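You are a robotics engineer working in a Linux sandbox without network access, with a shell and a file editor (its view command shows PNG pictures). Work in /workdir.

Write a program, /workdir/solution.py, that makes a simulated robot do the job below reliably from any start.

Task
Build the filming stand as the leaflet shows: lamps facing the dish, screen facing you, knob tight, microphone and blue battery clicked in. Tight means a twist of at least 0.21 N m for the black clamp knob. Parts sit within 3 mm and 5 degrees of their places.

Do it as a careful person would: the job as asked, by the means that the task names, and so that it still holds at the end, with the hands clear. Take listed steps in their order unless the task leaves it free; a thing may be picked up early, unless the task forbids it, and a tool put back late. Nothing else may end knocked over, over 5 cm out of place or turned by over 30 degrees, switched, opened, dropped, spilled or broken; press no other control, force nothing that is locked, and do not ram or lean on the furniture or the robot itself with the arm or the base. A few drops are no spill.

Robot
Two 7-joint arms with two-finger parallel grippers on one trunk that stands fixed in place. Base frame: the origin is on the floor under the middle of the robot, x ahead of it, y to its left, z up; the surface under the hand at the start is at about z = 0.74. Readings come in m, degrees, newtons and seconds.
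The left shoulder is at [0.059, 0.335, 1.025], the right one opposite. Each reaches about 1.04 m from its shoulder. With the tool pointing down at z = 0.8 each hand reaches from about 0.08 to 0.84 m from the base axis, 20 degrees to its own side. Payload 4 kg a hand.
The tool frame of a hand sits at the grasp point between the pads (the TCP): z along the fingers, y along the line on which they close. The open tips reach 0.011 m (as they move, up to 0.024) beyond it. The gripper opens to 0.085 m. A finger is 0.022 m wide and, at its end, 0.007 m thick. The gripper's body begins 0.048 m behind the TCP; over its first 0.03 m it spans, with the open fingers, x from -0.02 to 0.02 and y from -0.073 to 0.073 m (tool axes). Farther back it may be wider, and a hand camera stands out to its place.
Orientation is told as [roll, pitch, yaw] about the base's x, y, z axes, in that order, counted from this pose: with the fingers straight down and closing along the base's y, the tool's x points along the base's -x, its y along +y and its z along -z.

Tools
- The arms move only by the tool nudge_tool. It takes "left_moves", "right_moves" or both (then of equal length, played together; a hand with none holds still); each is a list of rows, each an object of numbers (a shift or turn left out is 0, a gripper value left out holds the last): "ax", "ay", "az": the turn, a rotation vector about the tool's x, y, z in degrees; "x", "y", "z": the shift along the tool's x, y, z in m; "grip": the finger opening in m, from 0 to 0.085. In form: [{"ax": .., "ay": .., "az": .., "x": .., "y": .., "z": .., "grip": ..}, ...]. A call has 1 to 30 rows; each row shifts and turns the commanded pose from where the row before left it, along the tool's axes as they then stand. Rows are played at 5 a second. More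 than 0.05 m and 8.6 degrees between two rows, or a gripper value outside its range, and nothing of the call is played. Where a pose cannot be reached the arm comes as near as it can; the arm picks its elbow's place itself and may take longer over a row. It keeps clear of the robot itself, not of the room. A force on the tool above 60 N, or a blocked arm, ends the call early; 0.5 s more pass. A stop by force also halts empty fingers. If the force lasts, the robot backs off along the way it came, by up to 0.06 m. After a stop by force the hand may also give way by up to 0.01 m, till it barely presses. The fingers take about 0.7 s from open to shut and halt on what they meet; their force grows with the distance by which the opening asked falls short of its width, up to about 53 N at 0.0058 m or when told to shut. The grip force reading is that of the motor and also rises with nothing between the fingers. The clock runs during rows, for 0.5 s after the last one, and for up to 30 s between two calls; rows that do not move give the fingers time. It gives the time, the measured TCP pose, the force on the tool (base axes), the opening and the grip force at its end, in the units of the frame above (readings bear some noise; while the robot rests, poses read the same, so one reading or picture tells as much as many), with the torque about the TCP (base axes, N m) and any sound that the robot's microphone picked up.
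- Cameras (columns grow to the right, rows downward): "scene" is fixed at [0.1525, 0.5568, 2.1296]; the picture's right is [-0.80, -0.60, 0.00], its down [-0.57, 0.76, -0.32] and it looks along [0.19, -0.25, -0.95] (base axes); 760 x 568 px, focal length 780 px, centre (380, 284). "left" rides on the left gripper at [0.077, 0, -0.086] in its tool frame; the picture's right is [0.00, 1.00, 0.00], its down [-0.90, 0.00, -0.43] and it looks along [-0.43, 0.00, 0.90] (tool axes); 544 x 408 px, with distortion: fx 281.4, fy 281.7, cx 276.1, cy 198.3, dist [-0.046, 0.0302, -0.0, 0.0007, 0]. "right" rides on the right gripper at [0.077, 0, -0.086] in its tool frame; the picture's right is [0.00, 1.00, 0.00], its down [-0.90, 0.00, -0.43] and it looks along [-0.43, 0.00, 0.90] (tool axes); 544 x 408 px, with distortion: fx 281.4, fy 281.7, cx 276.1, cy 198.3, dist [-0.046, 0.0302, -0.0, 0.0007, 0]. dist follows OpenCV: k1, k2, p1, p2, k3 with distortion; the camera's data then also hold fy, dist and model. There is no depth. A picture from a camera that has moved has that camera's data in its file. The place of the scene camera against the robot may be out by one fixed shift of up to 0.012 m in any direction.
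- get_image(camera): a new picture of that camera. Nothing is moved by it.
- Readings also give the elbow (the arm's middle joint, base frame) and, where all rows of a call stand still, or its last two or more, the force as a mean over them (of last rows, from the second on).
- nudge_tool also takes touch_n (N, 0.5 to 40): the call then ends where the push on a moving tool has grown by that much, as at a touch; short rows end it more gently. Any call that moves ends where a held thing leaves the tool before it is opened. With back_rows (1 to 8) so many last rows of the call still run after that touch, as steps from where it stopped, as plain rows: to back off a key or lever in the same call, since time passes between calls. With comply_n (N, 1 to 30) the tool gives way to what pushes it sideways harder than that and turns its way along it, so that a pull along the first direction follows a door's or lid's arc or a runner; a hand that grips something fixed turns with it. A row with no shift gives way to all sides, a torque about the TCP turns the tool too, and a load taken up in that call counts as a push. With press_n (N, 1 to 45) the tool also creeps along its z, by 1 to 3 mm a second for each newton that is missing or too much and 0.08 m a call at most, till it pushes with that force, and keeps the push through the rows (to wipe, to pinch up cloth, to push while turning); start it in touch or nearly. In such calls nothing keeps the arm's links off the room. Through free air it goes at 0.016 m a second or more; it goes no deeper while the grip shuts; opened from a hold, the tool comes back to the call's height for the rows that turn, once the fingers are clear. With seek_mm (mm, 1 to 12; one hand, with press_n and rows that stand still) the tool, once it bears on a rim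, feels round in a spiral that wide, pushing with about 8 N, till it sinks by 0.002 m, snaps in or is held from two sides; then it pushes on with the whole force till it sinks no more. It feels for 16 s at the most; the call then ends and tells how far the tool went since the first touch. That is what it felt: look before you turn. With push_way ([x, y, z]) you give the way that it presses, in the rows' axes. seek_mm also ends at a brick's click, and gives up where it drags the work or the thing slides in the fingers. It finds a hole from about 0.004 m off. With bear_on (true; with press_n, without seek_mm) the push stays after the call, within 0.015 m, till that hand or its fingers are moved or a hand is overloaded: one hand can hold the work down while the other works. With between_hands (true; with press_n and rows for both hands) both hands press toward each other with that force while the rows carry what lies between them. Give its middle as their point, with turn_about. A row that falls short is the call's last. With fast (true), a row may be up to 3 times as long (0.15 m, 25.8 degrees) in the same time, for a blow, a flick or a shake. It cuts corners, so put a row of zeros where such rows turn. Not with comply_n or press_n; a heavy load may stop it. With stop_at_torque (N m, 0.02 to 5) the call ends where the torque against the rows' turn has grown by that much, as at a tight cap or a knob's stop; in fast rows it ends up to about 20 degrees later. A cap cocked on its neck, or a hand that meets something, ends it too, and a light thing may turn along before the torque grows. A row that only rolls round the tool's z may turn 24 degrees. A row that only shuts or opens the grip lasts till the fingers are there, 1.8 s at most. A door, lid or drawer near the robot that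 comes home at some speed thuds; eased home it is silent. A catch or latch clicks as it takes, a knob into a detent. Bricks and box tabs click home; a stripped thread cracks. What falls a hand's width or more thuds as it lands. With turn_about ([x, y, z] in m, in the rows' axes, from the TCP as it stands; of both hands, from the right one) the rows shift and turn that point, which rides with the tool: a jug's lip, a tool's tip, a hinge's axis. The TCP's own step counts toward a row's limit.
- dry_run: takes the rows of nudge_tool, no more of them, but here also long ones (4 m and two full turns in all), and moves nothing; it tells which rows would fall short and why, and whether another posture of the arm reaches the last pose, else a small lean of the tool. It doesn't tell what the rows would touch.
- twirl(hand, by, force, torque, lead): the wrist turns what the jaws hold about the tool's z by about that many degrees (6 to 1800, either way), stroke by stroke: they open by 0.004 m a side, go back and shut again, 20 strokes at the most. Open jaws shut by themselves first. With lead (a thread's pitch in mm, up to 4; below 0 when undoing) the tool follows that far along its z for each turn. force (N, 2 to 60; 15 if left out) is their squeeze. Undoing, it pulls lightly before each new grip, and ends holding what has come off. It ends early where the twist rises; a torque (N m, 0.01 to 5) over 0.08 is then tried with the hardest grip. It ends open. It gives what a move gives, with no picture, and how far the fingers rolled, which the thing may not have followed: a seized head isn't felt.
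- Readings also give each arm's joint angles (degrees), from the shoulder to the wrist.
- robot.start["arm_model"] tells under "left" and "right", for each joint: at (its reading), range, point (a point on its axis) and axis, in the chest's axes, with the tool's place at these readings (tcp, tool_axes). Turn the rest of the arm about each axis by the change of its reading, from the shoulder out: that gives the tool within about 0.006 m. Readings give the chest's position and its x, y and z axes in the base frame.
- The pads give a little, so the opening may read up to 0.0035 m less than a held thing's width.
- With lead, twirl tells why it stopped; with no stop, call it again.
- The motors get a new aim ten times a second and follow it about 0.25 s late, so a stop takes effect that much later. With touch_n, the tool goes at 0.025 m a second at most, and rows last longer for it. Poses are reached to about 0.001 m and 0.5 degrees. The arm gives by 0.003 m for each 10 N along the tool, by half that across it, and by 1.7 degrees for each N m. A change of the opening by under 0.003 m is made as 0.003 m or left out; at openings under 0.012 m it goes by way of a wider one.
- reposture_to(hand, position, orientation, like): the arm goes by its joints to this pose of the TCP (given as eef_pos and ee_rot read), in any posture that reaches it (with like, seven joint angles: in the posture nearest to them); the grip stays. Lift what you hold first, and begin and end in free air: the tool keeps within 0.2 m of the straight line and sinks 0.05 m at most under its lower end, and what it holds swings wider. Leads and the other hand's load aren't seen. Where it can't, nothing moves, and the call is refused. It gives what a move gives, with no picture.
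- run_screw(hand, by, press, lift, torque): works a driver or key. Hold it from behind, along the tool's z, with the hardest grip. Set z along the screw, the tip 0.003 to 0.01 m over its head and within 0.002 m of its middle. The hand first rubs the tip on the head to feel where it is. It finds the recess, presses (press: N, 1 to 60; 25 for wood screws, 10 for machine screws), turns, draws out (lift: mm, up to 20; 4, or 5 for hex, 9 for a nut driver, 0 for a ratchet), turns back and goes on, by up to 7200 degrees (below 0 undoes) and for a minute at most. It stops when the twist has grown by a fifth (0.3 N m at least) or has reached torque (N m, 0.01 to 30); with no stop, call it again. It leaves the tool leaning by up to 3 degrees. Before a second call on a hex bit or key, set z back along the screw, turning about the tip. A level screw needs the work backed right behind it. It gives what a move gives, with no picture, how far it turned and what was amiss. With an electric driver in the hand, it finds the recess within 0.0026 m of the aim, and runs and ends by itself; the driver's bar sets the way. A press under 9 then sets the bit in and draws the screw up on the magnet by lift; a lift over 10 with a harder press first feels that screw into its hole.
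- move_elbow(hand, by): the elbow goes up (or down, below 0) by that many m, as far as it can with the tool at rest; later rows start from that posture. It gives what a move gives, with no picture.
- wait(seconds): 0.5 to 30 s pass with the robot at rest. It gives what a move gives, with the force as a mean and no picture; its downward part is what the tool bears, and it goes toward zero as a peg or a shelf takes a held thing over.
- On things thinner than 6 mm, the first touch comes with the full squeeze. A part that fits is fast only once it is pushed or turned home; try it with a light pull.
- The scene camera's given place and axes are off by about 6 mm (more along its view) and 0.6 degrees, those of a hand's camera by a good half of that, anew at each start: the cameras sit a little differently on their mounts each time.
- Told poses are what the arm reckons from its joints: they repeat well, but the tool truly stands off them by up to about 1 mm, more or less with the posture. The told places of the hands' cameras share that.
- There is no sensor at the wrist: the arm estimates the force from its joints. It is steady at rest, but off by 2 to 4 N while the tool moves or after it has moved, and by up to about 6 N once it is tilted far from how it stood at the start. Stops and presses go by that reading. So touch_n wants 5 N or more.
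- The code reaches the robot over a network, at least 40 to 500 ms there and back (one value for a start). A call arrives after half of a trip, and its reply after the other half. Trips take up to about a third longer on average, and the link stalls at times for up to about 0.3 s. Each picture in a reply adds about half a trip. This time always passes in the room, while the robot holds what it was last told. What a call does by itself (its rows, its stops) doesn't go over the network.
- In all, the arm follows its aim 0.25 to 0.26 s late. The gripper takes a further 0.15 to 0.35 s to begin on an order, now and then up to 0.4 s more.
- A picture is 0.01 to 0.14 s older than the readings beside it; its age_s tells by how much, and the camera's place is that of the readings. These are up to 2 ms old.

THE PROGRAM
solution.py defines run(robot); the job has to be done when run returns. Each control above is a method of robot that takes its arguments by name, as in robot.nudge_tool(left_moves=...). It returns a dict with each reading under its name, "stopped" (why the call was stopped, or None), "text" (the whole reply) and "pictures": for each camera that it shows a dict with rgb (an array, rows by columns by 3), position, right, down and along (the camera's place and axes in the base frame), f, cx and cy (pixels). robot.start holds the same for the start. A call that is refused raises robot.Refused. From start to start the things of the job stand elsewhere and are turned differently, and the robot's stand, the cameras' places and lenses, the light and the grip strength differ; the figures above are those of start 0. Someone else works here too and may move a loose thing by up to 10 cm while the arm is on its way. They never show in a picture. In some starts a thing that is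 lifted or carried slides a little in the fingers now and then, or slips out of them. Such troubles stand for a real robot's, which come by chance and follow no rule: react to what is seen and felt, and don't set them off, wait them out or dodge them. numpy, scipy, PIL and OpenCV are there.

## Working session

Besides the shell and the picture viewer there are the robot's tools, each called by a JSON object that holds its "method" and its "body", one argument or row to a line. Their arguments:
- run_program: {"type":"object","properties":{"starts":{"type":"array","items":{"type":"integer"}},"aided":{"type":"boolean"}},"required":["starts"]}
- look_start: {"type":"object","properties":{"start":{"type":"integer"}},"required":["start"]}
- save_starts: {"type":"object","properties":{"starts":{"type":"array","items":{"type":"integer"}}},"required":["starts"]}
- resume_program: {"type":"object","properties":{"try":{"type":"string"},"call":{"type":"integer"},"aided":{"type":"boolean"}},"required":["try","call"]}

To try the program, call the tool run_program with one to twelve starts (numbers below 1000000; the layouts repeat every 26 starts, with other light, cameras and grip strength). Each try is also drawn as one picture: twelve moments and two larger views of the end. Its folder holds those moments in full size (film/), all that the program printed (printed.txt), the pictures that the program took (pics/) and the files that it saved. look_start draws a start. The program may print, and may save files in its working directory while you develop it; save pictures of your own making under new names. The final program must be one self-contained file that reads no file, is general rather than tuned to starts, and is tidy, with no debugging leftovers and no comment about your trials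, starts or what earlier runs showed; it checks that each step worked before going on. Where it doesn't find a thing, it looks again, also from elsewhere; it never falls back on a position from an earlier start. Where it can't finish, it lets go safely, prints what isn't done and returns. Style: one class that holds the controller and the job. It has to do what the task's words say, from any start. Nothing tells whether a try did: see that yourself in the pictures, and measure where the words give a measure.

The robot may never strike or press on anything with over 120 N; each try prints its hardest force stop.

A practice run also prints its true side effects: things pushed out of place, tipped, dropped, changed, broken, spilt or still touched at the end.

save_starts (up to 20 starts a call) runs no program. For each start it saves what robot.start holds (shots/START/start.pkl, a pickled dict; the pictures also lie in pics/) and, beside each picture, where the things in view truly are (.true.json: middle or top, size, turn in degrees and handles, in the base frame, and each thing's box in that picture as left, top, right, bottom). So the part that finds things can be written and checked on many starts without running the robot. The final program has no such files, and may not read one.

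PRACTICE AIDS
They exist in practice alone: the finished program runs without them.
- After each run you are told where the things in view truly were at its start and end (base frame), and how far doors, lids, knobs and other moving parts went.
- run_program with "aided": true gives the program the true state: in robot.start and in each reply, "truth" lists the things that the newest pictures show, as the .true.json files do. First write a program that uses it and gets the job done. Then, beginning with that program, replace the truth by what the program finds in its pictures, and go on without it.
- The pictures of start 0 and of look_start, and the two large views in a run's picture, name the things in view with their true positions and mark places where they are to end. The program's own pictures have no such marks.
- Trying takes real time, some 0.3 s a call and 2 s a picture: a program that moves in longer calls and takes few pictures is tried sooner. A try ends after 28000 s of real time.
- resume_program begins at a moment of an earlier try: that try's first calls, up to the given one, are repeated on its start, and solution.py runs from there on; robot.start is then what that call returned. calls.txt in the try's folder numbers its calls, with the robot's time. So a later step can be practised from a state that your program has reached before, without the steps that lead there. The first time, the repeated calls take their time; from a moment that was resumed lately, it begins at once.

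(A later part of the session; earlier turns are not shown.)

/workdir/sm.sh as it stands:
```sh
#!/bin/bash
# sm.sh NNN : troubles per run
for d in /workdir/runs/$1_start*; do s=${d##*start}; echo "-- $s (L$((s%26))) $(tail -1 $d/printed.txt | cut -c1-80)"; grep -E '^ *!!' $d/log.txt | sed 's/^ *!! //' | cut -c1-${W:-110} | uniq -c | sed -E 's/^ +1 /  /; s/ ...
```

{"method": "run_program", "body": {
  "starts": [130,132,134,136,139,141,143,145,147,149,151,153]
}}

```text
start 130: the program ran to its end; ended at 1416 s after 581 calls; force stops 0; side effects: none; picture: runs/038_start130/film.png
truly, at the start (base frame, m): camera stand base middle [0.539, 0.179, 0.772], turned -85.0 degrees; small tasting dish middle [0.326, 0.38, 0.763], turned 42.0 degrees; white reflector card middle [0.518, 0.565, 0.79], turned -90.0 degrees; blue monitor middle [0.518, 0.41, 0.807], turned -90.0 degrees; white power bank middle [0.468, 0.447, 0.792], turned -9.0 degrees; square column middle [0.598, 0.595, 0.843], turned -90.0 degrees; red boom middle [0.45, 0.584, 0.766], turned -11.0 degrees; small black camera middle [0.302, -0.002, 0.766], turned -9.0 degrees; orange windshield middle [0.494, -0.279, 0.768], turned -95.0 degrees; lamp stalk middle [0.598, 0.51, 0.795], turned -90.0 degrees; grey lamp head middle [0.561, -0.084, 0.775], turned -90.0 degrees; yellow lamp battery middle [0.567, -0.165, 0.77], turned -153.0 degrees; lamp diffuser middle [0.603, -0.034, 0.781], turned -91.0 degrees; lamp stalk middle [0.598, 0.45, 0.795], turned -90.0 degrees; grey lamp head middle [0.419, -0.046, 0.775], turned -97.0 degrees; yellow lamp battery middle [0.455, -0.187, 0.77], turned -116.0 degrees
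truly, at the end (base frame, m): camera stand base middle [0.539, 0.179, 0.772], turned -85.0 degrees; small tasting dish middle [0.509, 0.176, 0.768], turned -90.0 degrees; white reflector card middle [0.565, 0.182, 0.795], turned -85.0 degrees; blue monitor middle [0.603, 0.264, 0.812], turned -85.0 degrees; white power bank middle [0.617, 0.108, 0.797], turned -85.0 degrees; square column middle [0.608, 0.185, 0.848], turned -85.0 degrees; red boom middle [0.575, 0.182, 0.917], turned -85.0 degrees; small black camera middle [0.507, 0.177, 0.929], turned -85.0 degrees; orange windshield middle [0.653, 0.189, 0.973], turned 82.0 degrees; grey lamp head middle [0.518, 0.08, 0.85], turned -175.0 degrees; yellow lamp battery middle [0.518, 0.076, 0.873], turned -175.0 degrees; lamp diffuser middle [0.502, 0.26, 0.86], turned -175.0 degrees; lamp stalk middle [0.518, 0.077, 0.8], turned -85.0 degrees; grey lamp head middle [0.5, 0.272, 0.85], turned 5.0 degrees; yellow lamp battery middle [0.5, 0.277, 0.873], turned -175.0 degrees; lamp diffuser middle [0.516, 0.093, 0.86], turned -175.0 degrees
windshield: the right hand did not arrive: it fell short
The filming stand is built.
troubles=2 calls=581 t=1415 real=1945 cpu=111

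start 132: the program ran to its end; ended at 1432 s after 633 calls; force stops 0; side effects: none; picture: runs/038_start132/film.png
truly, at the start (base frame, m): camera stand base middle [0.534, 0.136, 0.772], turned -92.0 degrees; small tasting dish middle [0.342, 0.271, 0.76], turned -114.0 degrees; white reflector card middle [0.518, 0.515, 0.79], turned -90.0 degrees; blue monitor middle [0.518, 0.36, 0.807], turned -90.0 degrees; white power bank middle [0.659, 0.484, 0.782], turned 83.0 degrees; square column middle [0.598, 0.545, 0.843], turned -90.0 degrees; red boom middle [0.393, 0.523, 0.766], turned -61.0 degrees; small black camera middle [0.331, -0.105, 0.773], turned -5.0 degrees; orange windshield middle [0.396, -0.091, 0.768], turned 22.0 degrees; lamp stalk middle [0.598, 0.46, 0.795], turned -90.0 degrees; grey lamp head middle [0.432, -0.364, 0.771], turned -34.0 degrees; yellow lamp battery middle [0.355, -0.027, 0.77], turned 117.0 degrees; lamp diffuser middle [0.593, -0.08, 0.781], turned -90.0 degrees; lamp stalk middle [0.598, 0.4, 0.795], turned -90.0 degrees; grey lamp head middle [0.665, -0.221, 0.771], turned 160.0 degrees; yellow lamp battery middle [0.627, -0.125, 0.77], turned 122.0 degrees
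truly, at the end (base frame, m): camera stand base middle [0.534, 0.136, 0.772], turned -92.0 degrees; small tasting dish middle [0.503, 0.138, 0.768], turned 172.0 degrees; white reflector card middle [0.562, 0.135, 0.795], turned -92.0 degrees; blue monitor middle [0.608, 0.211, 0.812], turned -92.0 degrees; white power bank middle [0.603, 0.055, 0.797], turned 88.0 degrees; square column middle [0.603, 0.134, 0.848], turned -92.0 degrees; red boom middle [0.57, 0.135, 0.917], turned -92.0 degrees; small black camera middle [0.503, 0.138, 0.929], turned -92.0 degrees; orange windshield middle [0.648, 0.132, 0.973], turned 26.0 degrees; grey lamp head middle [0.506, 0.234, 0.85], turned -3.0 degrees; yellow lamp battery middle [0.506, 0.239, 0.873], turned -3.0 degrees; lamp diffuser middle [0.506, 0.222, 0.86], turned -3.0 degrees; grey lamp head middle [0.501, 0.04, 0.85], turned 177.0 degrees; yellow lamp battery middle [0.5, 0.036, 0.873], turned 177.0 degrees; lamp diffuser middle [0.502, 0.053, 0.86], turned -3.0 degrees; black clamp knob middle [0.602, 0.133, 0.943], turned -38.0 degrees
blue battery: the blue battery did not click
The filming stand is built.
troubles=2 calls=633 t=1432 real=1935 cpu=99

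start 134: the program ran to its end; ended at 1392 s after 619 calls; force stops 0; side effects: none; picture: runs/038_start134/film.png
truly, at the start (base frame, m): camera stand base middle [0.472, 0.0, 0.772], turned 2.0 degrees; small tasting dish middle [0.509, 0.181, 0.763], turned -4.0 degrees; white reflector card middle [0.568, 0.365, 0.79], turned -90.0 degrees; blue monitor middle [0.568, 0.21, 0.807], turned -90.0 degrees; white power bank middle [0.648, 0.175, 0.792], turned -90.0 degrees; square column middle [0.648, 0.395, 0.843], turned -90.0 degrees; red boom middle [0.668, 0.486, 0.756], turned -88.0 degrees; small black camera middle [0.613, -0.486, 0.773], turned -93.0 degrees; orange windshield middle [0.433, -0.378, 0.768], turned 104.0 degrees; lamp stalk middle [0.648, 0.31, 0.795], turned -90.0 degrees; grey lamp head middle [0.404, -0.221, 0.775], turned 32.0 degrees; yellow lamp battery middle [0.683, -0.34, 0.77], turned -163.0 degrees; lamp diffuser middle [0.639, -0.246, 0.781], turned -93.0 degrees; lamp stalk middle [0.648, 0.25, 0.795], turned -90.0 degrees; grey lamp head middle [0.45, -0.518, 0.77], turned -11.0 degrees; yellow lamp battery middle [0.407, -0.292, 0.77], turned 119.0 degrees
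truly, at the end (base frame, m): camera stand base middle [0.47, -0.026, 0.772], turned -90.0 degrees; small tasting dish middle [0.441, -0.026, 0.768], turned -32.0 degrees; white reflector card middle [0.498, -0.026, 0.795], turned -90.0 degrees; blue monitor middle [0.542, 0.052, 0.812], turned -89.0 degrees; white power bank middle [0.543, -0.104, 0.797], turned -90.0 degrees; square column middle [0.54, -0.026, 0.848], turned -90.0 degrees; red boom middle [0.507, -0.026, 0.917], turned -90.0 degrees; small black camera middle [0.438, -0.027, 0.929], turned -90.0 degrees; orange windshield middle [0.586, -0.027, 0.973], turned 64.0 degrees; grey lamp head middle [0.441, -0.123, 0.85], turned 179.0 degrees; yellow lamp battery middle [0.441, 0.077, 0.873], turned -180.0 degrees; lamp diffuser middle [0.441, 0.059, 0.86], turned 180.0 degrees; lamp stalk middle [0.441, -0.126, 0.8], turned -90.0 degrees; grey lamp head middle [0.441, 0.071, 0.85], turned 0.0 degrees; yellow lamp battery middle [0.441, -0.128, 0.873], turned -1.0 degrees; lamp diffuser middle [0.441, -0.11, 0.86], turned 179.0 degrees
The filming stand is built.
troubles=1 calls=619 t=1392 real=1957 cpu=140

start 136: the program ran to its end; ended at 1534 s after 674 calls; force stops 0; side effects: none; picture: runs/038_start136/film.png
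truly, at the start (base frame, m): camera stand base middle [0.682, 0.036, 0.772], turned -90.0 degrees; small tasting dish middle [0.587, 0.213, 0.763], turned -3.0 degrees; white reflector card middle [0.668, 0.415, 0.79], turned -90.0 degrees; blue monitor middle [0.668, 0.26, 0.807], turned -90.0 degrees; white power bank middle [0.789, 0.294, 0.792], turned -70.0 degrees; square column middle [0.748, 0.445, 0.843], turned -90.0 degrees; red boom middle [0.598, 0.425, 0.766], turned 178.0 degrees; small black camera middle [0.643, -0.438, 0.773], turned 116.0 degrees; orange windshield middle [0.61, -0.166, 0.768], turned -59.0 degrees; lamp stalk middle [0.748, 0.36, 0.795], turned -90.0 degrees; grey lamp head middle [0.479, -0.174, 0.775], turned -97.0 degrees; yellow lamp battery middle [0.543, -0.132, 0.77], turned 74.0 degrees; lamp diffuser middle [0.739, -0.182, 0.781], turned -89.0 degrees; lamp stalk middle [0.748, 0.3, 0.795], turned -90.0 degrees; grey lamp head middle [0.616, -0.314, 0.775], turned -154.0 degrees; yellow lamp battery middle [0.507, -0.346, 0.77], turned -20.0 degrees
truly, at the end (base frame, m): camera stand base middle [0.553, 0.031, 0.772], turned -90.0 degrees; small tasting dish middle [0.523, 0.032, 0.768], turned 58.0 degrees; white reflector card middle [0.579, 0.031, 0.795], turned -90.0 degrees; blue monitor middle [0.626, 0.109, 0.812], turned -90.0 degrees; white power bank middle [0.625, -0.047, 0.797], turned -90.0 degrees; square column middle [0.623, 0.03, 0.848], turned -90.0 degrees; red boom middle [0.589, 0.031, 0.917], turned -91.0 degrees; small black camera middle [0.522, 0.031, 0.929], turned 89.0 degrees; orange windshield middle [0.668, 0.03, 0.973], turned -94.0 degrees; grey lamp head middle [0.522, -0.065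, 0.85], turned 180.0 degrees; yellow lamp battery middle [0.522, -0.07, 0.873], turned 0.0 degrees; lamp diffuser middle [0.523, -0.053, 0.86], turned 0.0 degrees; grey lamp head middle [0.524, 0.128, 0.85], turned 0.0 degrees; yellow lamp battery middle [0.525, 0.133, 0.873], turned -1.0 degrees; lamp diffuser middle [0.524, 0.116, 0.86], turned 180.0 degrees; black clamp knob middle [0.622, 0.03, 0.943], turned -82.0 degrees
dish: the dish is not as it was
The filming stand is built.
troubles=2 calls=674 t=1534 real=2037 cpu=105

start 139: the program ran to its end; ended at 2211 s after 1049 calls; force stops 0; side effects: none; picture: runs/038_start139/film.png
truly, at the start (base frame, m): camera stand base middle [0.699, 0.078, 0.772], turned 2.0 degrees; small tasting dish middle [0.512, 0.27, 0.763], turned -174.0 degrees; white reflector card middle [0.71, 0.45, 0.79], turned -95.0 degrees; blue monitor middle [0.697, 0.295, 0.807], turned -95.0 degrees; white power bank middle [0.65, 0.273, 0.792], turned -113.0 degrees; square column middle [0.793, 0.473, 0.843], turned -95.0 degrees; red boom middle [0.534, 0.455, 0.766], turned 151.0 degrees; small black camera middle [0.577, -0.441, 0.76], turned 20.0 degrees; orange windshield middle [0.647, -0.121, 0.768], turned -84.0 degrees; lamp stalk middle [0.785, 0.388, 0.795], turned -95.0 degrees; grey lamp head middle [0.536, -0.106, 0.775], turned -5.0 degrees; yellow lamp battery middle [0.676, -0.051, 0.746], turned -1.0 degrees; lamp diffuser middle [0.784, -0.134, 0.781], turned -91.0 degrees; lamp stalk middle [0.78, 0.328, 0.795], turned -95.0 degrees; grey lamp head middle [0.62, -0.201, 0.775], turned -114.0 degrees; yellow lamp battery middle [0.564, -0.21, 0.77], turned -50.0 degrees
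truly, at the end (base frame, m): camera stand base middle [0.537, 0.065, 0.772], turned -101.0 degrees; small tasting dish middle [0.507, 0.07, 0.768], turned -30.0 degrees; white reflector card middle [0.565, 0.059, 0.795], turned -101.0 degrees; blue monitor middle [0.623, 0.127, 0.812], turned -101.0 degrees; white power bank middle [0.592, -0.026, 0.797], turned -101.0 degrees; square column middle [0.606, 0.051, 0.848], turned -101.0 degrees; red boom middle [0.573, 0.058, 0.917], turned -102.0 degrees; small black camera middle [0.507, 0.072, 0.929], turned 78.0 degrees; orange windshield middle [0.651, 0.043, 0.973], turned -111.0 degrees; grey lamp head middle [0.527, 0.166, 0.85], turned -11.0 degrees; yellow lamp battery middle [0.488, -0.029, 0.873], turned -11.0 degrees; lamp diffuser middle [0.491, -0.012, 0.86], turned 170.0 degrees; grey lamp head middle [0.489, -0.024, 0.85], turned 170.0 degrees; yellow lamp battery middle [0.528, 0.171, 0.873], turned 169.0 degrees; lamp diffuser middle [0.525, 0.154, 0.86], turned -11.0 degrees; black clamp knob middle [0.605, 0.052, 0.943], turned -177.0 degrees
dish: the base is not where it was
dish: the base is not where it was
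dish: the base is not where it was
power bank: the power bank is not home
power bank: the power bank is not home
blue battery: the blue battery did not click
The filming stand is built.
troubles=18 calls=1049 t=2210 real=2807 cpu=148

start 141: the program ran to its end; ended at 1456 s after 618 calls; force stops 0; side effects: none; picture: runs/038_start141/film.png
truly, at the start (base frame, m): camera stand base middle [0.536, 0.08, 0.772], turned -87.0 degrees; small tasting dish middle [0.35, 0.251, 0.763], turned 163.0 degrees; white reflector card middle [0.518, 0.465, 0.79], turned -90.0 degrees; blue monitor middle [0.518, 0.31, 0.807], turned -90.0 degrees; white power bank middle [0.504, 0.242, 0.792], turned 13.0 degrees; square column middle [0.598, 0.495, 0.843], turned -90.0 degrees; red boom middle [0.457, 0.412, 0.766], turned 6.0 degrees; small black camera middle [0.513, -0.27, 0.774], turned -83.0 degrees; orange windshield middle [0.397, -0.244, 0.768], turned -112.0 degrees; lamp stalk middle [0.598, 0.41, 0.795], turned -90.0 degrees; grey lamp head middle [0.592, -0.388, 0.775], turned -54.0 degrees; yellow lamp battery middle [0.539, -0.167, 0.77], turned -125.0 degrees; lamp diffuser middle [0.593, -0.143, 0.781], turned -88.0 degrees; lamp stalk middle [0.598, 0.35, 0.795], turned -90.0 degrees; grey lamp head middle [0.353, -0.097, 0.775], turned -180.0 degrees; yellow lamp battery middle [0.43, -0.406, 0.77], turned 117.0 degrees
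truly, at the end (base frame, m): camera stand base middle [0.536, 0.08, 0.772], turned -87.0 degrees; small tasting dish middle [0.508, 0.078, 0.768], turned 79.0 degrees; white reflector card middle [0.562, 0.082, 0.795], turned -87.0 degrees; blue monitor middle [0.604, 0.162, 0.812], turned -87.0 degrees; white power bank middle [0.613, 0.007, 0.797], turned 93.0 degrees; square column middle [0.606, 0.085, 0.848], turned -87.0 degrees; red boom middle [0.573, 0.083, 0.917], turned -87.0 degrees; small black camera middle [0.504, 0.08, 0.929], turned -87.0 degrees; orange windshield middle [0.651, 0.088, 0.973], turned 151.0 degrees; grey lamp head middle [0.512, -0.018, 0.85], turned -177.0 degrees; yellow lamp battery middle [0.502, 0.18, 0.873], turned -176.0 degrees; lamp diffuser middle [0.503, 0.163, 0.86], turned 4.0 degrees; grey lamp head middle [0.502, 0.175, 0.85], turned 4.0 degrees; yellow lamp battery middle [0.512, -0.023, 0.873], turned 3.0 degrees; lamp diffuser middle [0.511, -0.006, 0.86], turned -177.0 degrees; black clamp knob middle [0.605, 0.085, 0.943], turned 145.0 degrees
blue battery: the blue battery did not click
The filming stand is built.
troubles=2 calls=618 t=1456 real=2055 cpu=105

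start 143: the program ran to its end; ended at 1476 s after 684 calls; force stops 0; side effects: none; picture: runs/038_start143/film.png
truly, at the start (base frame, m): camera stand base middle [0.595, 0.062, 0.772], turned 172.0 degrees; small tasting dish middle [0.573, 0.248, 0.763], turned 9.0 degrees; white reflector card middle [0.666, 0.451, 0.79], turned -87.0 degrees; blue monitor middle [0.674, 0.297, 0.807], turned -87.0 degrees; white power bank middle [0.708, 0.336, 0.792], turned 89.0 degrees; square column middle [0.745, 0.485, 0.843], turned -87.0 degrees; red boom middle [0.567, 0.435, 0.766], turned -163.0 degrees; small black camera middle [0.498, -0.387, 0.773], turned -39.0 degrees; orange windshield middle [0.623, -0.257, 0.768], turned 85.0 degrees; lamp stalk middle [0.749, 0.401, 0.795], turned -87.0 degrees; grey lamp head middle [0.526, -0.101, 0.775], turned -18.0 degrees; yellow lamp battery middle [0.482, -0.175, 0.77], turned 49.0 degrees; lamp diffuser middle [0.743, -0.13, 0.781], turned -90.0 degrees; lamp stalk middle [0.752, 0.341, 0.795], turned -87.0 degrees; grey lamp head middle [0.547, -0.298, 0.775], turned 83.0 degrees; yellow lamp battery middle [0.64, -0.38, 0.77], turned -52.0 degrees
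truly, at the end (base frame, m): camera stand base middle [0.547, 0.076, 0.772], turned -90.0 degrees; small tasting dish middle [0.517, 0.077, 0.768], turned 82.0 degrees; white reflector card middle [0.573, 0.076, 0.795], turned -90.0 degrees; blue monitor middle [0.619, 0.154, 0.812], turned -90.0 degrees; white power bank middle [0.618, -0.002, 0.797], turned 90.0 degrees; square column middle [0.616, 0.076, 0.848], turned -90.0 degrees; red boom middle [0.583, 0.077, 0.917], turned -91.0 degrees; small black camera middle [0.515, 0.079, 0.929], turned -91.0 degrees; orange windshield middle [0.662, 0.078, 0.973], turned 33.0 degrees; lamp stalk middle [0.516, -0.023, 0.8], turned -91.0 degrees; grey lamp head middle [0.517, 0.173, 0.85], turned 0.0 degrees; yellow lamp battery middle [0.517, 0.178, 0.873], turned 0.0 degrees; lamp diffuser middle [0.517, -0.007, 0.86], turned 180.0 degrees; grey lamp head middle [0.516, -0.02, 0.85], turned 180.0 degrees; yellow lamp battery middle [0.516, -0.025, 0.873], turned 0.0 degrees; lamp diffuser middle [0.517, 0.161, 0.86], turned 180.0 degrees
blue battery: the blue battery did not click
The filming stand is built.
troubles=2 calls=684 t=1476 real=2087 cpu=121

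start 145: the program ran to its end; ended at 1512 s after 709 calls; force stops 0; side effects: none; picture: runs/038_start145/film.png
truly, at the start (base frame, m): camera stand base middle [0.499, 0.091, 0.772], turned -174.0 degrees; small tasting dish middle [0.475, 0.325, 0.763], turned 16.0 degrees; white reflector card middle [0.572, 0.455, 0.79], turned -91.0 degrees; blue monitor middle [0.571, 0.3, 0.807], turned -91.0 degrees; white power bank middle [0.756, 0.436, 0.75], turned 71.0 degrees; square column middle [0.653, 0.484, 0.843], turned -91.0 degrees; red boom middle [0.493, 0.52, 0.764], turned -169.0 degrees; small black camera middle [0.367, -0.154, 0.773], turned -118.0 degrees; orange windshield middle [0.393, -0.354, 0.768], turned -96.0 degrees; lamp stalk middle [0.652, 0.399, 0.795], turned -91.0 degrees; grey lamp head middle [0.71, -0.243, 0.77], turned 50.0 degrees; yellow lamp battery middle [0.397, -0.408, 0.76], turned 154.0 degrees; lamp diffuser middle [0.636, -0.124, 0.781], turned -92.0 degrees; lamp stalk middle [0.651, 0.339, 0.795], turned -91.0 degrees; grey lamp head middle [0.507, -0.108, 0.775], turned -12.0 degrees; yellow lamp battery middle [0.375, -0.242, 0.77], turned -145.0 degrees
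truly, at the end (base frame, m): camera stand base middle [0.499, 0.085, 0.772], turned -90.0 degrees; small tasting dish middle [0.469, 0.084, 0.768], turned 90.0 degrees; white reflector card middle [0.525, 0.085, 0.795], turned -90.0 degrees; blue monitor middle [0.571, 0.162, 0.812], turned -90.0 degrees; white power bank middle [0.571, 0.007, 0.797], turned -90.0 degrees; square column middle [0.569, 0.085, 0.848], turned -90.0 degrees; red boom middle [0.535, 0.085, 0.917], turned -90.0 degrees; small black camera middle [0.468, 0.084, 0.929], turned -90.0 degrees; orange windshield middle [0.614, 0.085, 0.973], turned -164.0 degrees; grey lamp head middle [0.47, -0.012, 0.85], turned -180.0 degrees; yellow lamp battery middle [0.47, -0.017, 0.873], turned 0.0 degrees; lamp diffuser middle [0.469, 0.169, 0.86], turned -180.0 degrees; lamp stalk middle [0.469, -0.015, 0.8], turned -90.0 degrees; grey lamp head middle [0.469, 0.181, 0.85], turned 0.0 degrees; yellow lamp battery middle [0.469, 0.186, 0.873], turned -180.0 degrees; lamp diffuser middle [0.47, 0.0, 0.86], turned -180.0 degrees
power bank: the left hand did not arrive: it fell short
blue battery: the blue battery did not click
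The filming stand is built.
troubles=3 calls=709 t=1512 real=2153 cpu=187

start 147: the program ran to its end; ended at 1258 s after 596 calls; force stops 0; side effects: none; picture: runs/038_start147/film.png
truly, at the start (base frame, m): camera stand base middle [0.589, 0.043, 0.772], turned 9.0 degrees; small tasting dish middle [0.44, 0.25, 0.763], turned 1.0 degrees; white reflector card middle [0.618, 0.415, 0.79], turned -90.0 degrees; blue monitor middle [0.618, 0.26, 0.807], turned -90.0 degrees; white power bank middle [0.698, 0.225, 0.792], turned -90.0 degrees; square column middle [0.698, 0.445, 0.843], turned -90.0 degrees; red boom middle [0.471, 0.461, 0.766], turned -128.0 degrees; small black camera middle [0.602, -0.156, 0.774], turned 108.0 degrees; orange windshield middle [0.726, -0.337, 0.768], turned 10.0 degrees; lamp stalk middle [0.698, 0.36, 0.795], turned -90.0 degrees; grey lamp head middle [0.399, -0.342, 0.77], turned -59.0 degrees; yellow lamp battery middle [0.543, -0.139, 0.77], turned 91.0 degrees; lamp diffuser middle [0.69, -0.194, 0.781], turned -89.0 degrees; lamp stalk middle [0.698, 0.3, 0.795], turned -90.0 degrees; grey lamp head middle [0.466, -0.199, 0.775], turned 128.0 degrees; yellow lamp battery middle [0.489, -0.454, 0.77], turned -171.0 degrees
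truly, at the end (base frame, m): camera stand base middle [0.518, 0.024, 0.772], turned -90.0 degrees; small tasting dish middle [0.488, 0.025, 0.768], turned 74.0 degrees; white reflector card middle [0.546, 0.024, 0.795], turned -90.0 degrees; blue monitor middle [0.589, 0.103, 0.812], turned -90.0 degrees; white power bank middle [0.59, -0.054, 0.797], turned -90.0 degrees; square column middle [0.587, 0.024, 0.848], turned -90.0 degrees; red boom middle [0.554, 0.024, 0.917], turned -90.0 degrees; small black camera middle [0.486, 0.024, 0.929], turned 91.0 degrees; orange windshield middle [0.632, 0.024, 0.973], turned -26.0 degrees; grey lamp head middle [0.488, -0.073, 0.85], turned -179.0 degrees; yellow lamp battery middle [0.488, 0.125, 0.873], turned 179.0 degrees; lamp diffuser middle [0.488, 0.108, 0.86], turned 0.0 degrees; grey lamp head middle [0.488, 0.121, 0.85], turned 0.0 degrees; yellow lamp battery middle [0.488, -0.077, 0.873], turned -179.0 degrees; lamp diffuser middle [0.488, -0.06, 0.86], turned 1.0 degrees; black clamp knob middle [0.586, 0.024, 0.943], turned -2.0 degrees
base: the base is not as it was
left lamp battery: the yellow battery is not as it was
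The filming stand is built.
troubles=3 calls=596 t=1258 real=1752 cpu=120

start 149: the program ran to its end; ended at 1446 s after 692 calls; force stops 0; side effects: none; picture: runs/038_start149/film.png
truly, at the start (base frame, m): camera stand base middle [0.562, 0.094, 0.772], turned 179.0 degrees; small tasting dish middle [0.516, 0.285, 0.763], turned 16.0 degrees; white reflector card middle [0.616, 0.47, 0.79], turned -94.0 degrees; blue monitor middle [0.605, 0.315, 0.807], turned -94.0 degrees; white power bank middle [0.734, 0.433, 0.792], turned 84.0 degrees; square column middle [0.698, 0.494, 0.843], turned -94.0 degrees; red boom middle [0.518, 0.434, 0.766], turned 176.0 degrees; small black camera middle [0.766, -0.386, 0.764], turned -149.0 degrees; orange windshield middle [0.679, -0.367, 0.768], turned 48.0 degrees; lamp stalk middle [0.692, 0.409, 0.795], turned -94.0 degrees; grey lamp head middle [0.537, -0.077, 0.775], turned -133.0 degrees; yellow lamp battery middle [0.467, -0.193, 0.77], turned -128.0 degrees; lamp diffuser middle [0.693, -0.13, 0.781], turned -90.0 degrees; grey lamp head middle [0.408, -0.07, 0.772], turned -10.0 degrees; yellow lamp battery middle [0.483, -0.24, 0.77], turned -70.0 degrees; lamp diffuser middle [0.693, -0.22, 0.781], turned -90.0 degrees
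truly, at the end (base frame, m): camera stand base middle [0.523, 0.09, 0.772], turned -90.0 degrees; small tasting dish middle [0.494, 0.09, 0.768], turned -26.0 degrees; white reflector card middle [0.547, 0.09, 0.795], turned -90.0 degrees; blue monitor middle [0.596, 0.168, 0.812], turned -90.0 degrees; white power bank middle [0.595, 0.012, 0.797], turned 90.0 degrees; square column middle [0.593, 0.09, 0.848], turned -90.0 degrees; red boom middle [0.56, 0.091, 0.917], turned -90.0 degrees; small black camera middle [0.492, 0.092, 0.929], turned -91.0 degrees; orange windshield middle [0.639, 0.091, 0.973], turned 175.0 degrees; grey lamp head middle [0.493, -0.007, 0.85], turned 180.0 degrees; yellow lamp battery middle [0.494, 0.191, 0.873], turned -180.0 degrees; lamp diffuser middle [0.493, 0.005, 0.86], turned 0.0 degrees; grey lamp head middle [0.494, 0.186, 0.85], turned 0.0 degrees; yellow lamp battery middle [0.494, -0.012, 0.873], turned 0.0 degrees; lamp diffuser middle [0.494, 0.174, 0.86], turned -180.0 degrees; black clamp knob middle [0.592, 0.091, 0.943], turned -18.0 degrees
power bank: the right hand did not arrive: it fell short
there is no way for the left hand
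power bank: the right hand did not arrive: it fell short
The filming stand is built.
troubles=4 calls=692 t=1446 real=2047 cpu=117

start 151: the program ran to its end; ended at 1570 s after 615 calls; force stops 0; side effects: none; picture: runs/038_start151/film.png
truly, at the start (base frame, m): camera stand base middle [0.512, 0.024, 0.772], turned -92.0 degrees; small tasting dish middle [0.386, 0.232, 0.763], turned -171.0 degrees; white reflector card middle [0.568, 0.415, 0.79], turned -90.0 degrees; blue monitor middle [0.568, 0.26, 0.807], turned -90.0 degrees; white power bank middle [0.754, 0.29, 0.75], turned -127.0 degrees; square column middle [0.648, 0.445, 0.843], turned -90.0 degrees; red boom middle [0.473, 0.373, 0.766], turned -180.0 degrees; small black camera middle [0.541, -0.234, 0.774], turned -59.0 degrees; orange windshield middle [0.671, -0.482, 0.755], turned -12.0 degrees; lamp stalk middle [0.648, 0.36, 0.795], turned -90.0 degrees; grey lamp head middle [0.406, -0.155, 0.775], turned -33.0 degrees; yellow lamp battery middle [0.734, -0.214, 0.746], turned 118.0 degrees; lamp diffuser middle [0.643, -0.18, 0.781], turned -90.0 degrees; lamp stalk middle [0.648, 0.3, 0.795], turned -90.0 degrees; grey lamp head middle [0.585, -0.462, 0.771], turned -144.0 degrees; yellow lamp battery middle [0.424, -0.276, 0.77], turned -43.0 degrees
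truly, at the end (base frame, m): camera stand base middle [0.512, 0.024, 0.772], turned -92.0 degrees; small tasting dish middle [0.483, 0.025, 0.768], turned 132.0 degrees; white reflector card middle [0.536, 0.023, 0.795], turned -92.0 degrees; blue monitor middle [0.588, 0.099, 0.812], turned -92.0 degrees; white power bank middle [0.581, -0.057, 0.797], turned 88.0 degrees; square column middle [0.582, 0.022, 0.848], turned -92.0 degrees; red boom middle [0.548, 0.024, 0.917], turned -92.0 degrees; small black camera middle [0.481, 0.028, 0.929], turned -93.0 degrees; orange windshield middle [0.627, 0.021, 0.973], turned -35.0 degrees; grey lamp head middle [0.486, 0.122, 0.85], turned -2.0 degrees; yellow lamp battery middle [0.478, -0.076, 0.873], turned 176.0 degrees; lamp diffuser middle [0.479, -0.059, 0.86], turned -3.0 degrees; grey lamp head middle [0.479, -0.071, 0.85], turned 177.0 degrees; yellow lamp battery middle [0.487, 0.127, 0.873], turned -2.0 degrees; lamp diffuser middle [0.486, 0.109, 0.86], turned -2.0 degrees; black clamp knob middle [0.581, 0.023, 0.943], turned -75.0 degrees
blue battery: the blue battery did not click
The filming stand is built.
troubles=2 calls=615 t=1570 real=2090 cpu=102

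start 153: the program ran to its end; ended at 1431 s after 645 calls; force stops 0; side effects: none; picture: runs/038_start153/film.png
truly, at the start (base frame, m): camera stand base middle [0.668, -0.02, 0.772], turned -90.0 degrees; small tasting dish middle [0.5, 0.138, 0.763], turned 98.0 degrees; white reflector card middle [0.664, 0.361, 0.79], turned -92.0 degrees; blue monitor middle [0.658, 0.207, 0.807], turned -92.0 degrees; white power bank middle [0.837, 0.36, 0.755], turned -48.0 degrees; square column middle [0.745, 0.389, 0.843], turned -92.0 degrees; red boom middle [0.567, 0.322, 0.766], turned 178.0 degrees; small black camera middle [0.867, -0.311, 0.76], turned 90.0 degrees; orange windshield middle [0.461, -0.15, 0.758], turned 127.0 degrees; lamp stalk middle [0.742, 0.304, 0.795], turned -92.0 degrees; grey lamp head middle [0.532, -0.186, 0.775], turned 28.0 degrees; yellow lamp battery middle [0.628, -0.209, 0.77], turned 180.0 degrees; lamp diffuser middle [0.745, -0.224, 0.781], turned -90.0 degrees; lamp stalk middle [0.739, 0.244, 0.795], turned -92.0 degrees; grey lamp head middle [0.456, -0.41, 0.771], turned -170.0 degrees; yellow lamp battery middle [0.476, -0.524, 0.755], turned 159.0 degrees
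truly, at the end (base frame, m): camera stand base middle [0.59, -0.026, 0.772], turned -89.0 degrees; small tasting dish middle [0.56, -0.026, 0.768], turned 24.0 degrees; white reflector card middle [0.616, -0.025, 0.795], turned -90.0 degrees; blue monitor middle [0.661, 0.053, 0.812], turned -89.0 degrees; white power bank middle [0.663, -0.103, 0.797], turned -90.0 degrees; square column middle [0.66, -0.025, 0.848], turned -89.0 degrees; red boom middle [0.626, -0.027, 0.917], turned -89.0 degrees; small black camera middle [0.558, -0.028, 0.929], turned 91.0 degrees; orange windshield middle [0.705, -0.026, 0.973], turned 64.0 degrees; grey lamp head middle [0.559, 0.071, 0.85], turned 1.0 degrees; yellow lamp battery middle [0.559, 0.076, 0.873], turned -179.0 degrees; lamp diffuser middle [0.561, -0.11, 0.86], turned -178.0 degrees; grey lamp head middle [0.561, -0.123, 0.85], turned -178.0 degrees; yellow lamp battery middle [0.562, -0.128, 0.873], turned 2.0 degrees; lamp diffuser middle [0.559, 0.058, 0.86], turned -179.0 degrees; black clamp knob middle [0.659, -0.026, 0.943], turned -22.0 degrees
The filming stand is built.
troubles=1 calls=645 t=1431 real=1988 cpu=137
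```

```bash
cd /workdir && ./sm.sh 038 && wc -l src/*.py
```

```text
-- 130 (L0) troubles=2 calls=581 t=1415 real=1945 cpu=111
  windshield: the right hand did not arrive: it fell short
  The filming stand is built.
-- 132 (L2) troubles=2 calls=633 t=1432 real=1935 cpu=99
  blue battery: the blue battery did not click
  The filming stand is built.
-- 134 (L4) troubles=1 calls=619 t=1392 real=1957 cpu=140
  The filming stand is built.
-- 136 (L6) troubles=2 calls=674 t=1534 real=2037 cpu=105
  dish: the dish is not as it was
  The filming stand is built.
-- 139 (L9) troubles=18 calls=1049 t=2210 real=2807 cpu=148
  3x dish: the base is not where it was
  3x power bank: the power bank is not home
  right lamp battery: the right hand did not arrive: stopped in row 7 (right hand): the arm was blocked; the com
  the right hand did not arrive: stopped in row 9 (right hand): the arm was blocked; the commanded pose is now t
  2x the right hand did not arrive: stopped in row 3 (right hand): the arm was blocked; the commanded pose is now t
  the right hand did not arrive: it fell short
  the right hand did not arrive: stopped in row 3 (right hand): the arm was blocked; the commanded pose is now t
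  right lamp battery: the base is not where it was
-- 141 (L11) troubles=2 calls=618 t=1456 real=2055 cpu=105
  blue battery: the blue battery did not click
  The filming stand is built.
-- 143 (L13) troubles=2 calls=684 t=1476 real=2087 cpu=121
  blue battery: the blue battery did not click
  The filming stand is built.
-- 145 (L15) troubles=3 calls=709 t=1512 real=2153 cpu=187
  power bank: the left hand did not arrive: it fell short
  blue battery: the blue battery did not click
  The filming stand is built.
-- 147 (L17) troubles=3 calls=596 t=1258 real=1752 cpu=120
  base: the base is not as it was
  left lamp battery: the yellow battery is not as it was
  The filming stand is built.
-- 149 (L19) troubles=4 calls=692 t=1446 real=2047 cpu=117
  power bank: the right hand did not arrive: it fell short
  there is no way for the left hand
  power bank: the right hand did not arrive: it fell short
  The filming stand is built.
-- 151 (L21) troubles=2 calls=615 t=1570 real=2090 cpu=102
  blue battery: the blue battery did not click
  The filming stand is built.
-- 153 (L23) troubles=1 calls=645 t=1431 real=1988 cpu=137
  The filming stand is built.
   424 src/a_geometry.py
    70 src/b_parts.py
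   275 src/c_vision.py
   407 src/c_z_search.py
   220 src/d_arm.py
   231 src/d_grasp.py
  1164 src/e_job.py
  2791 total
```

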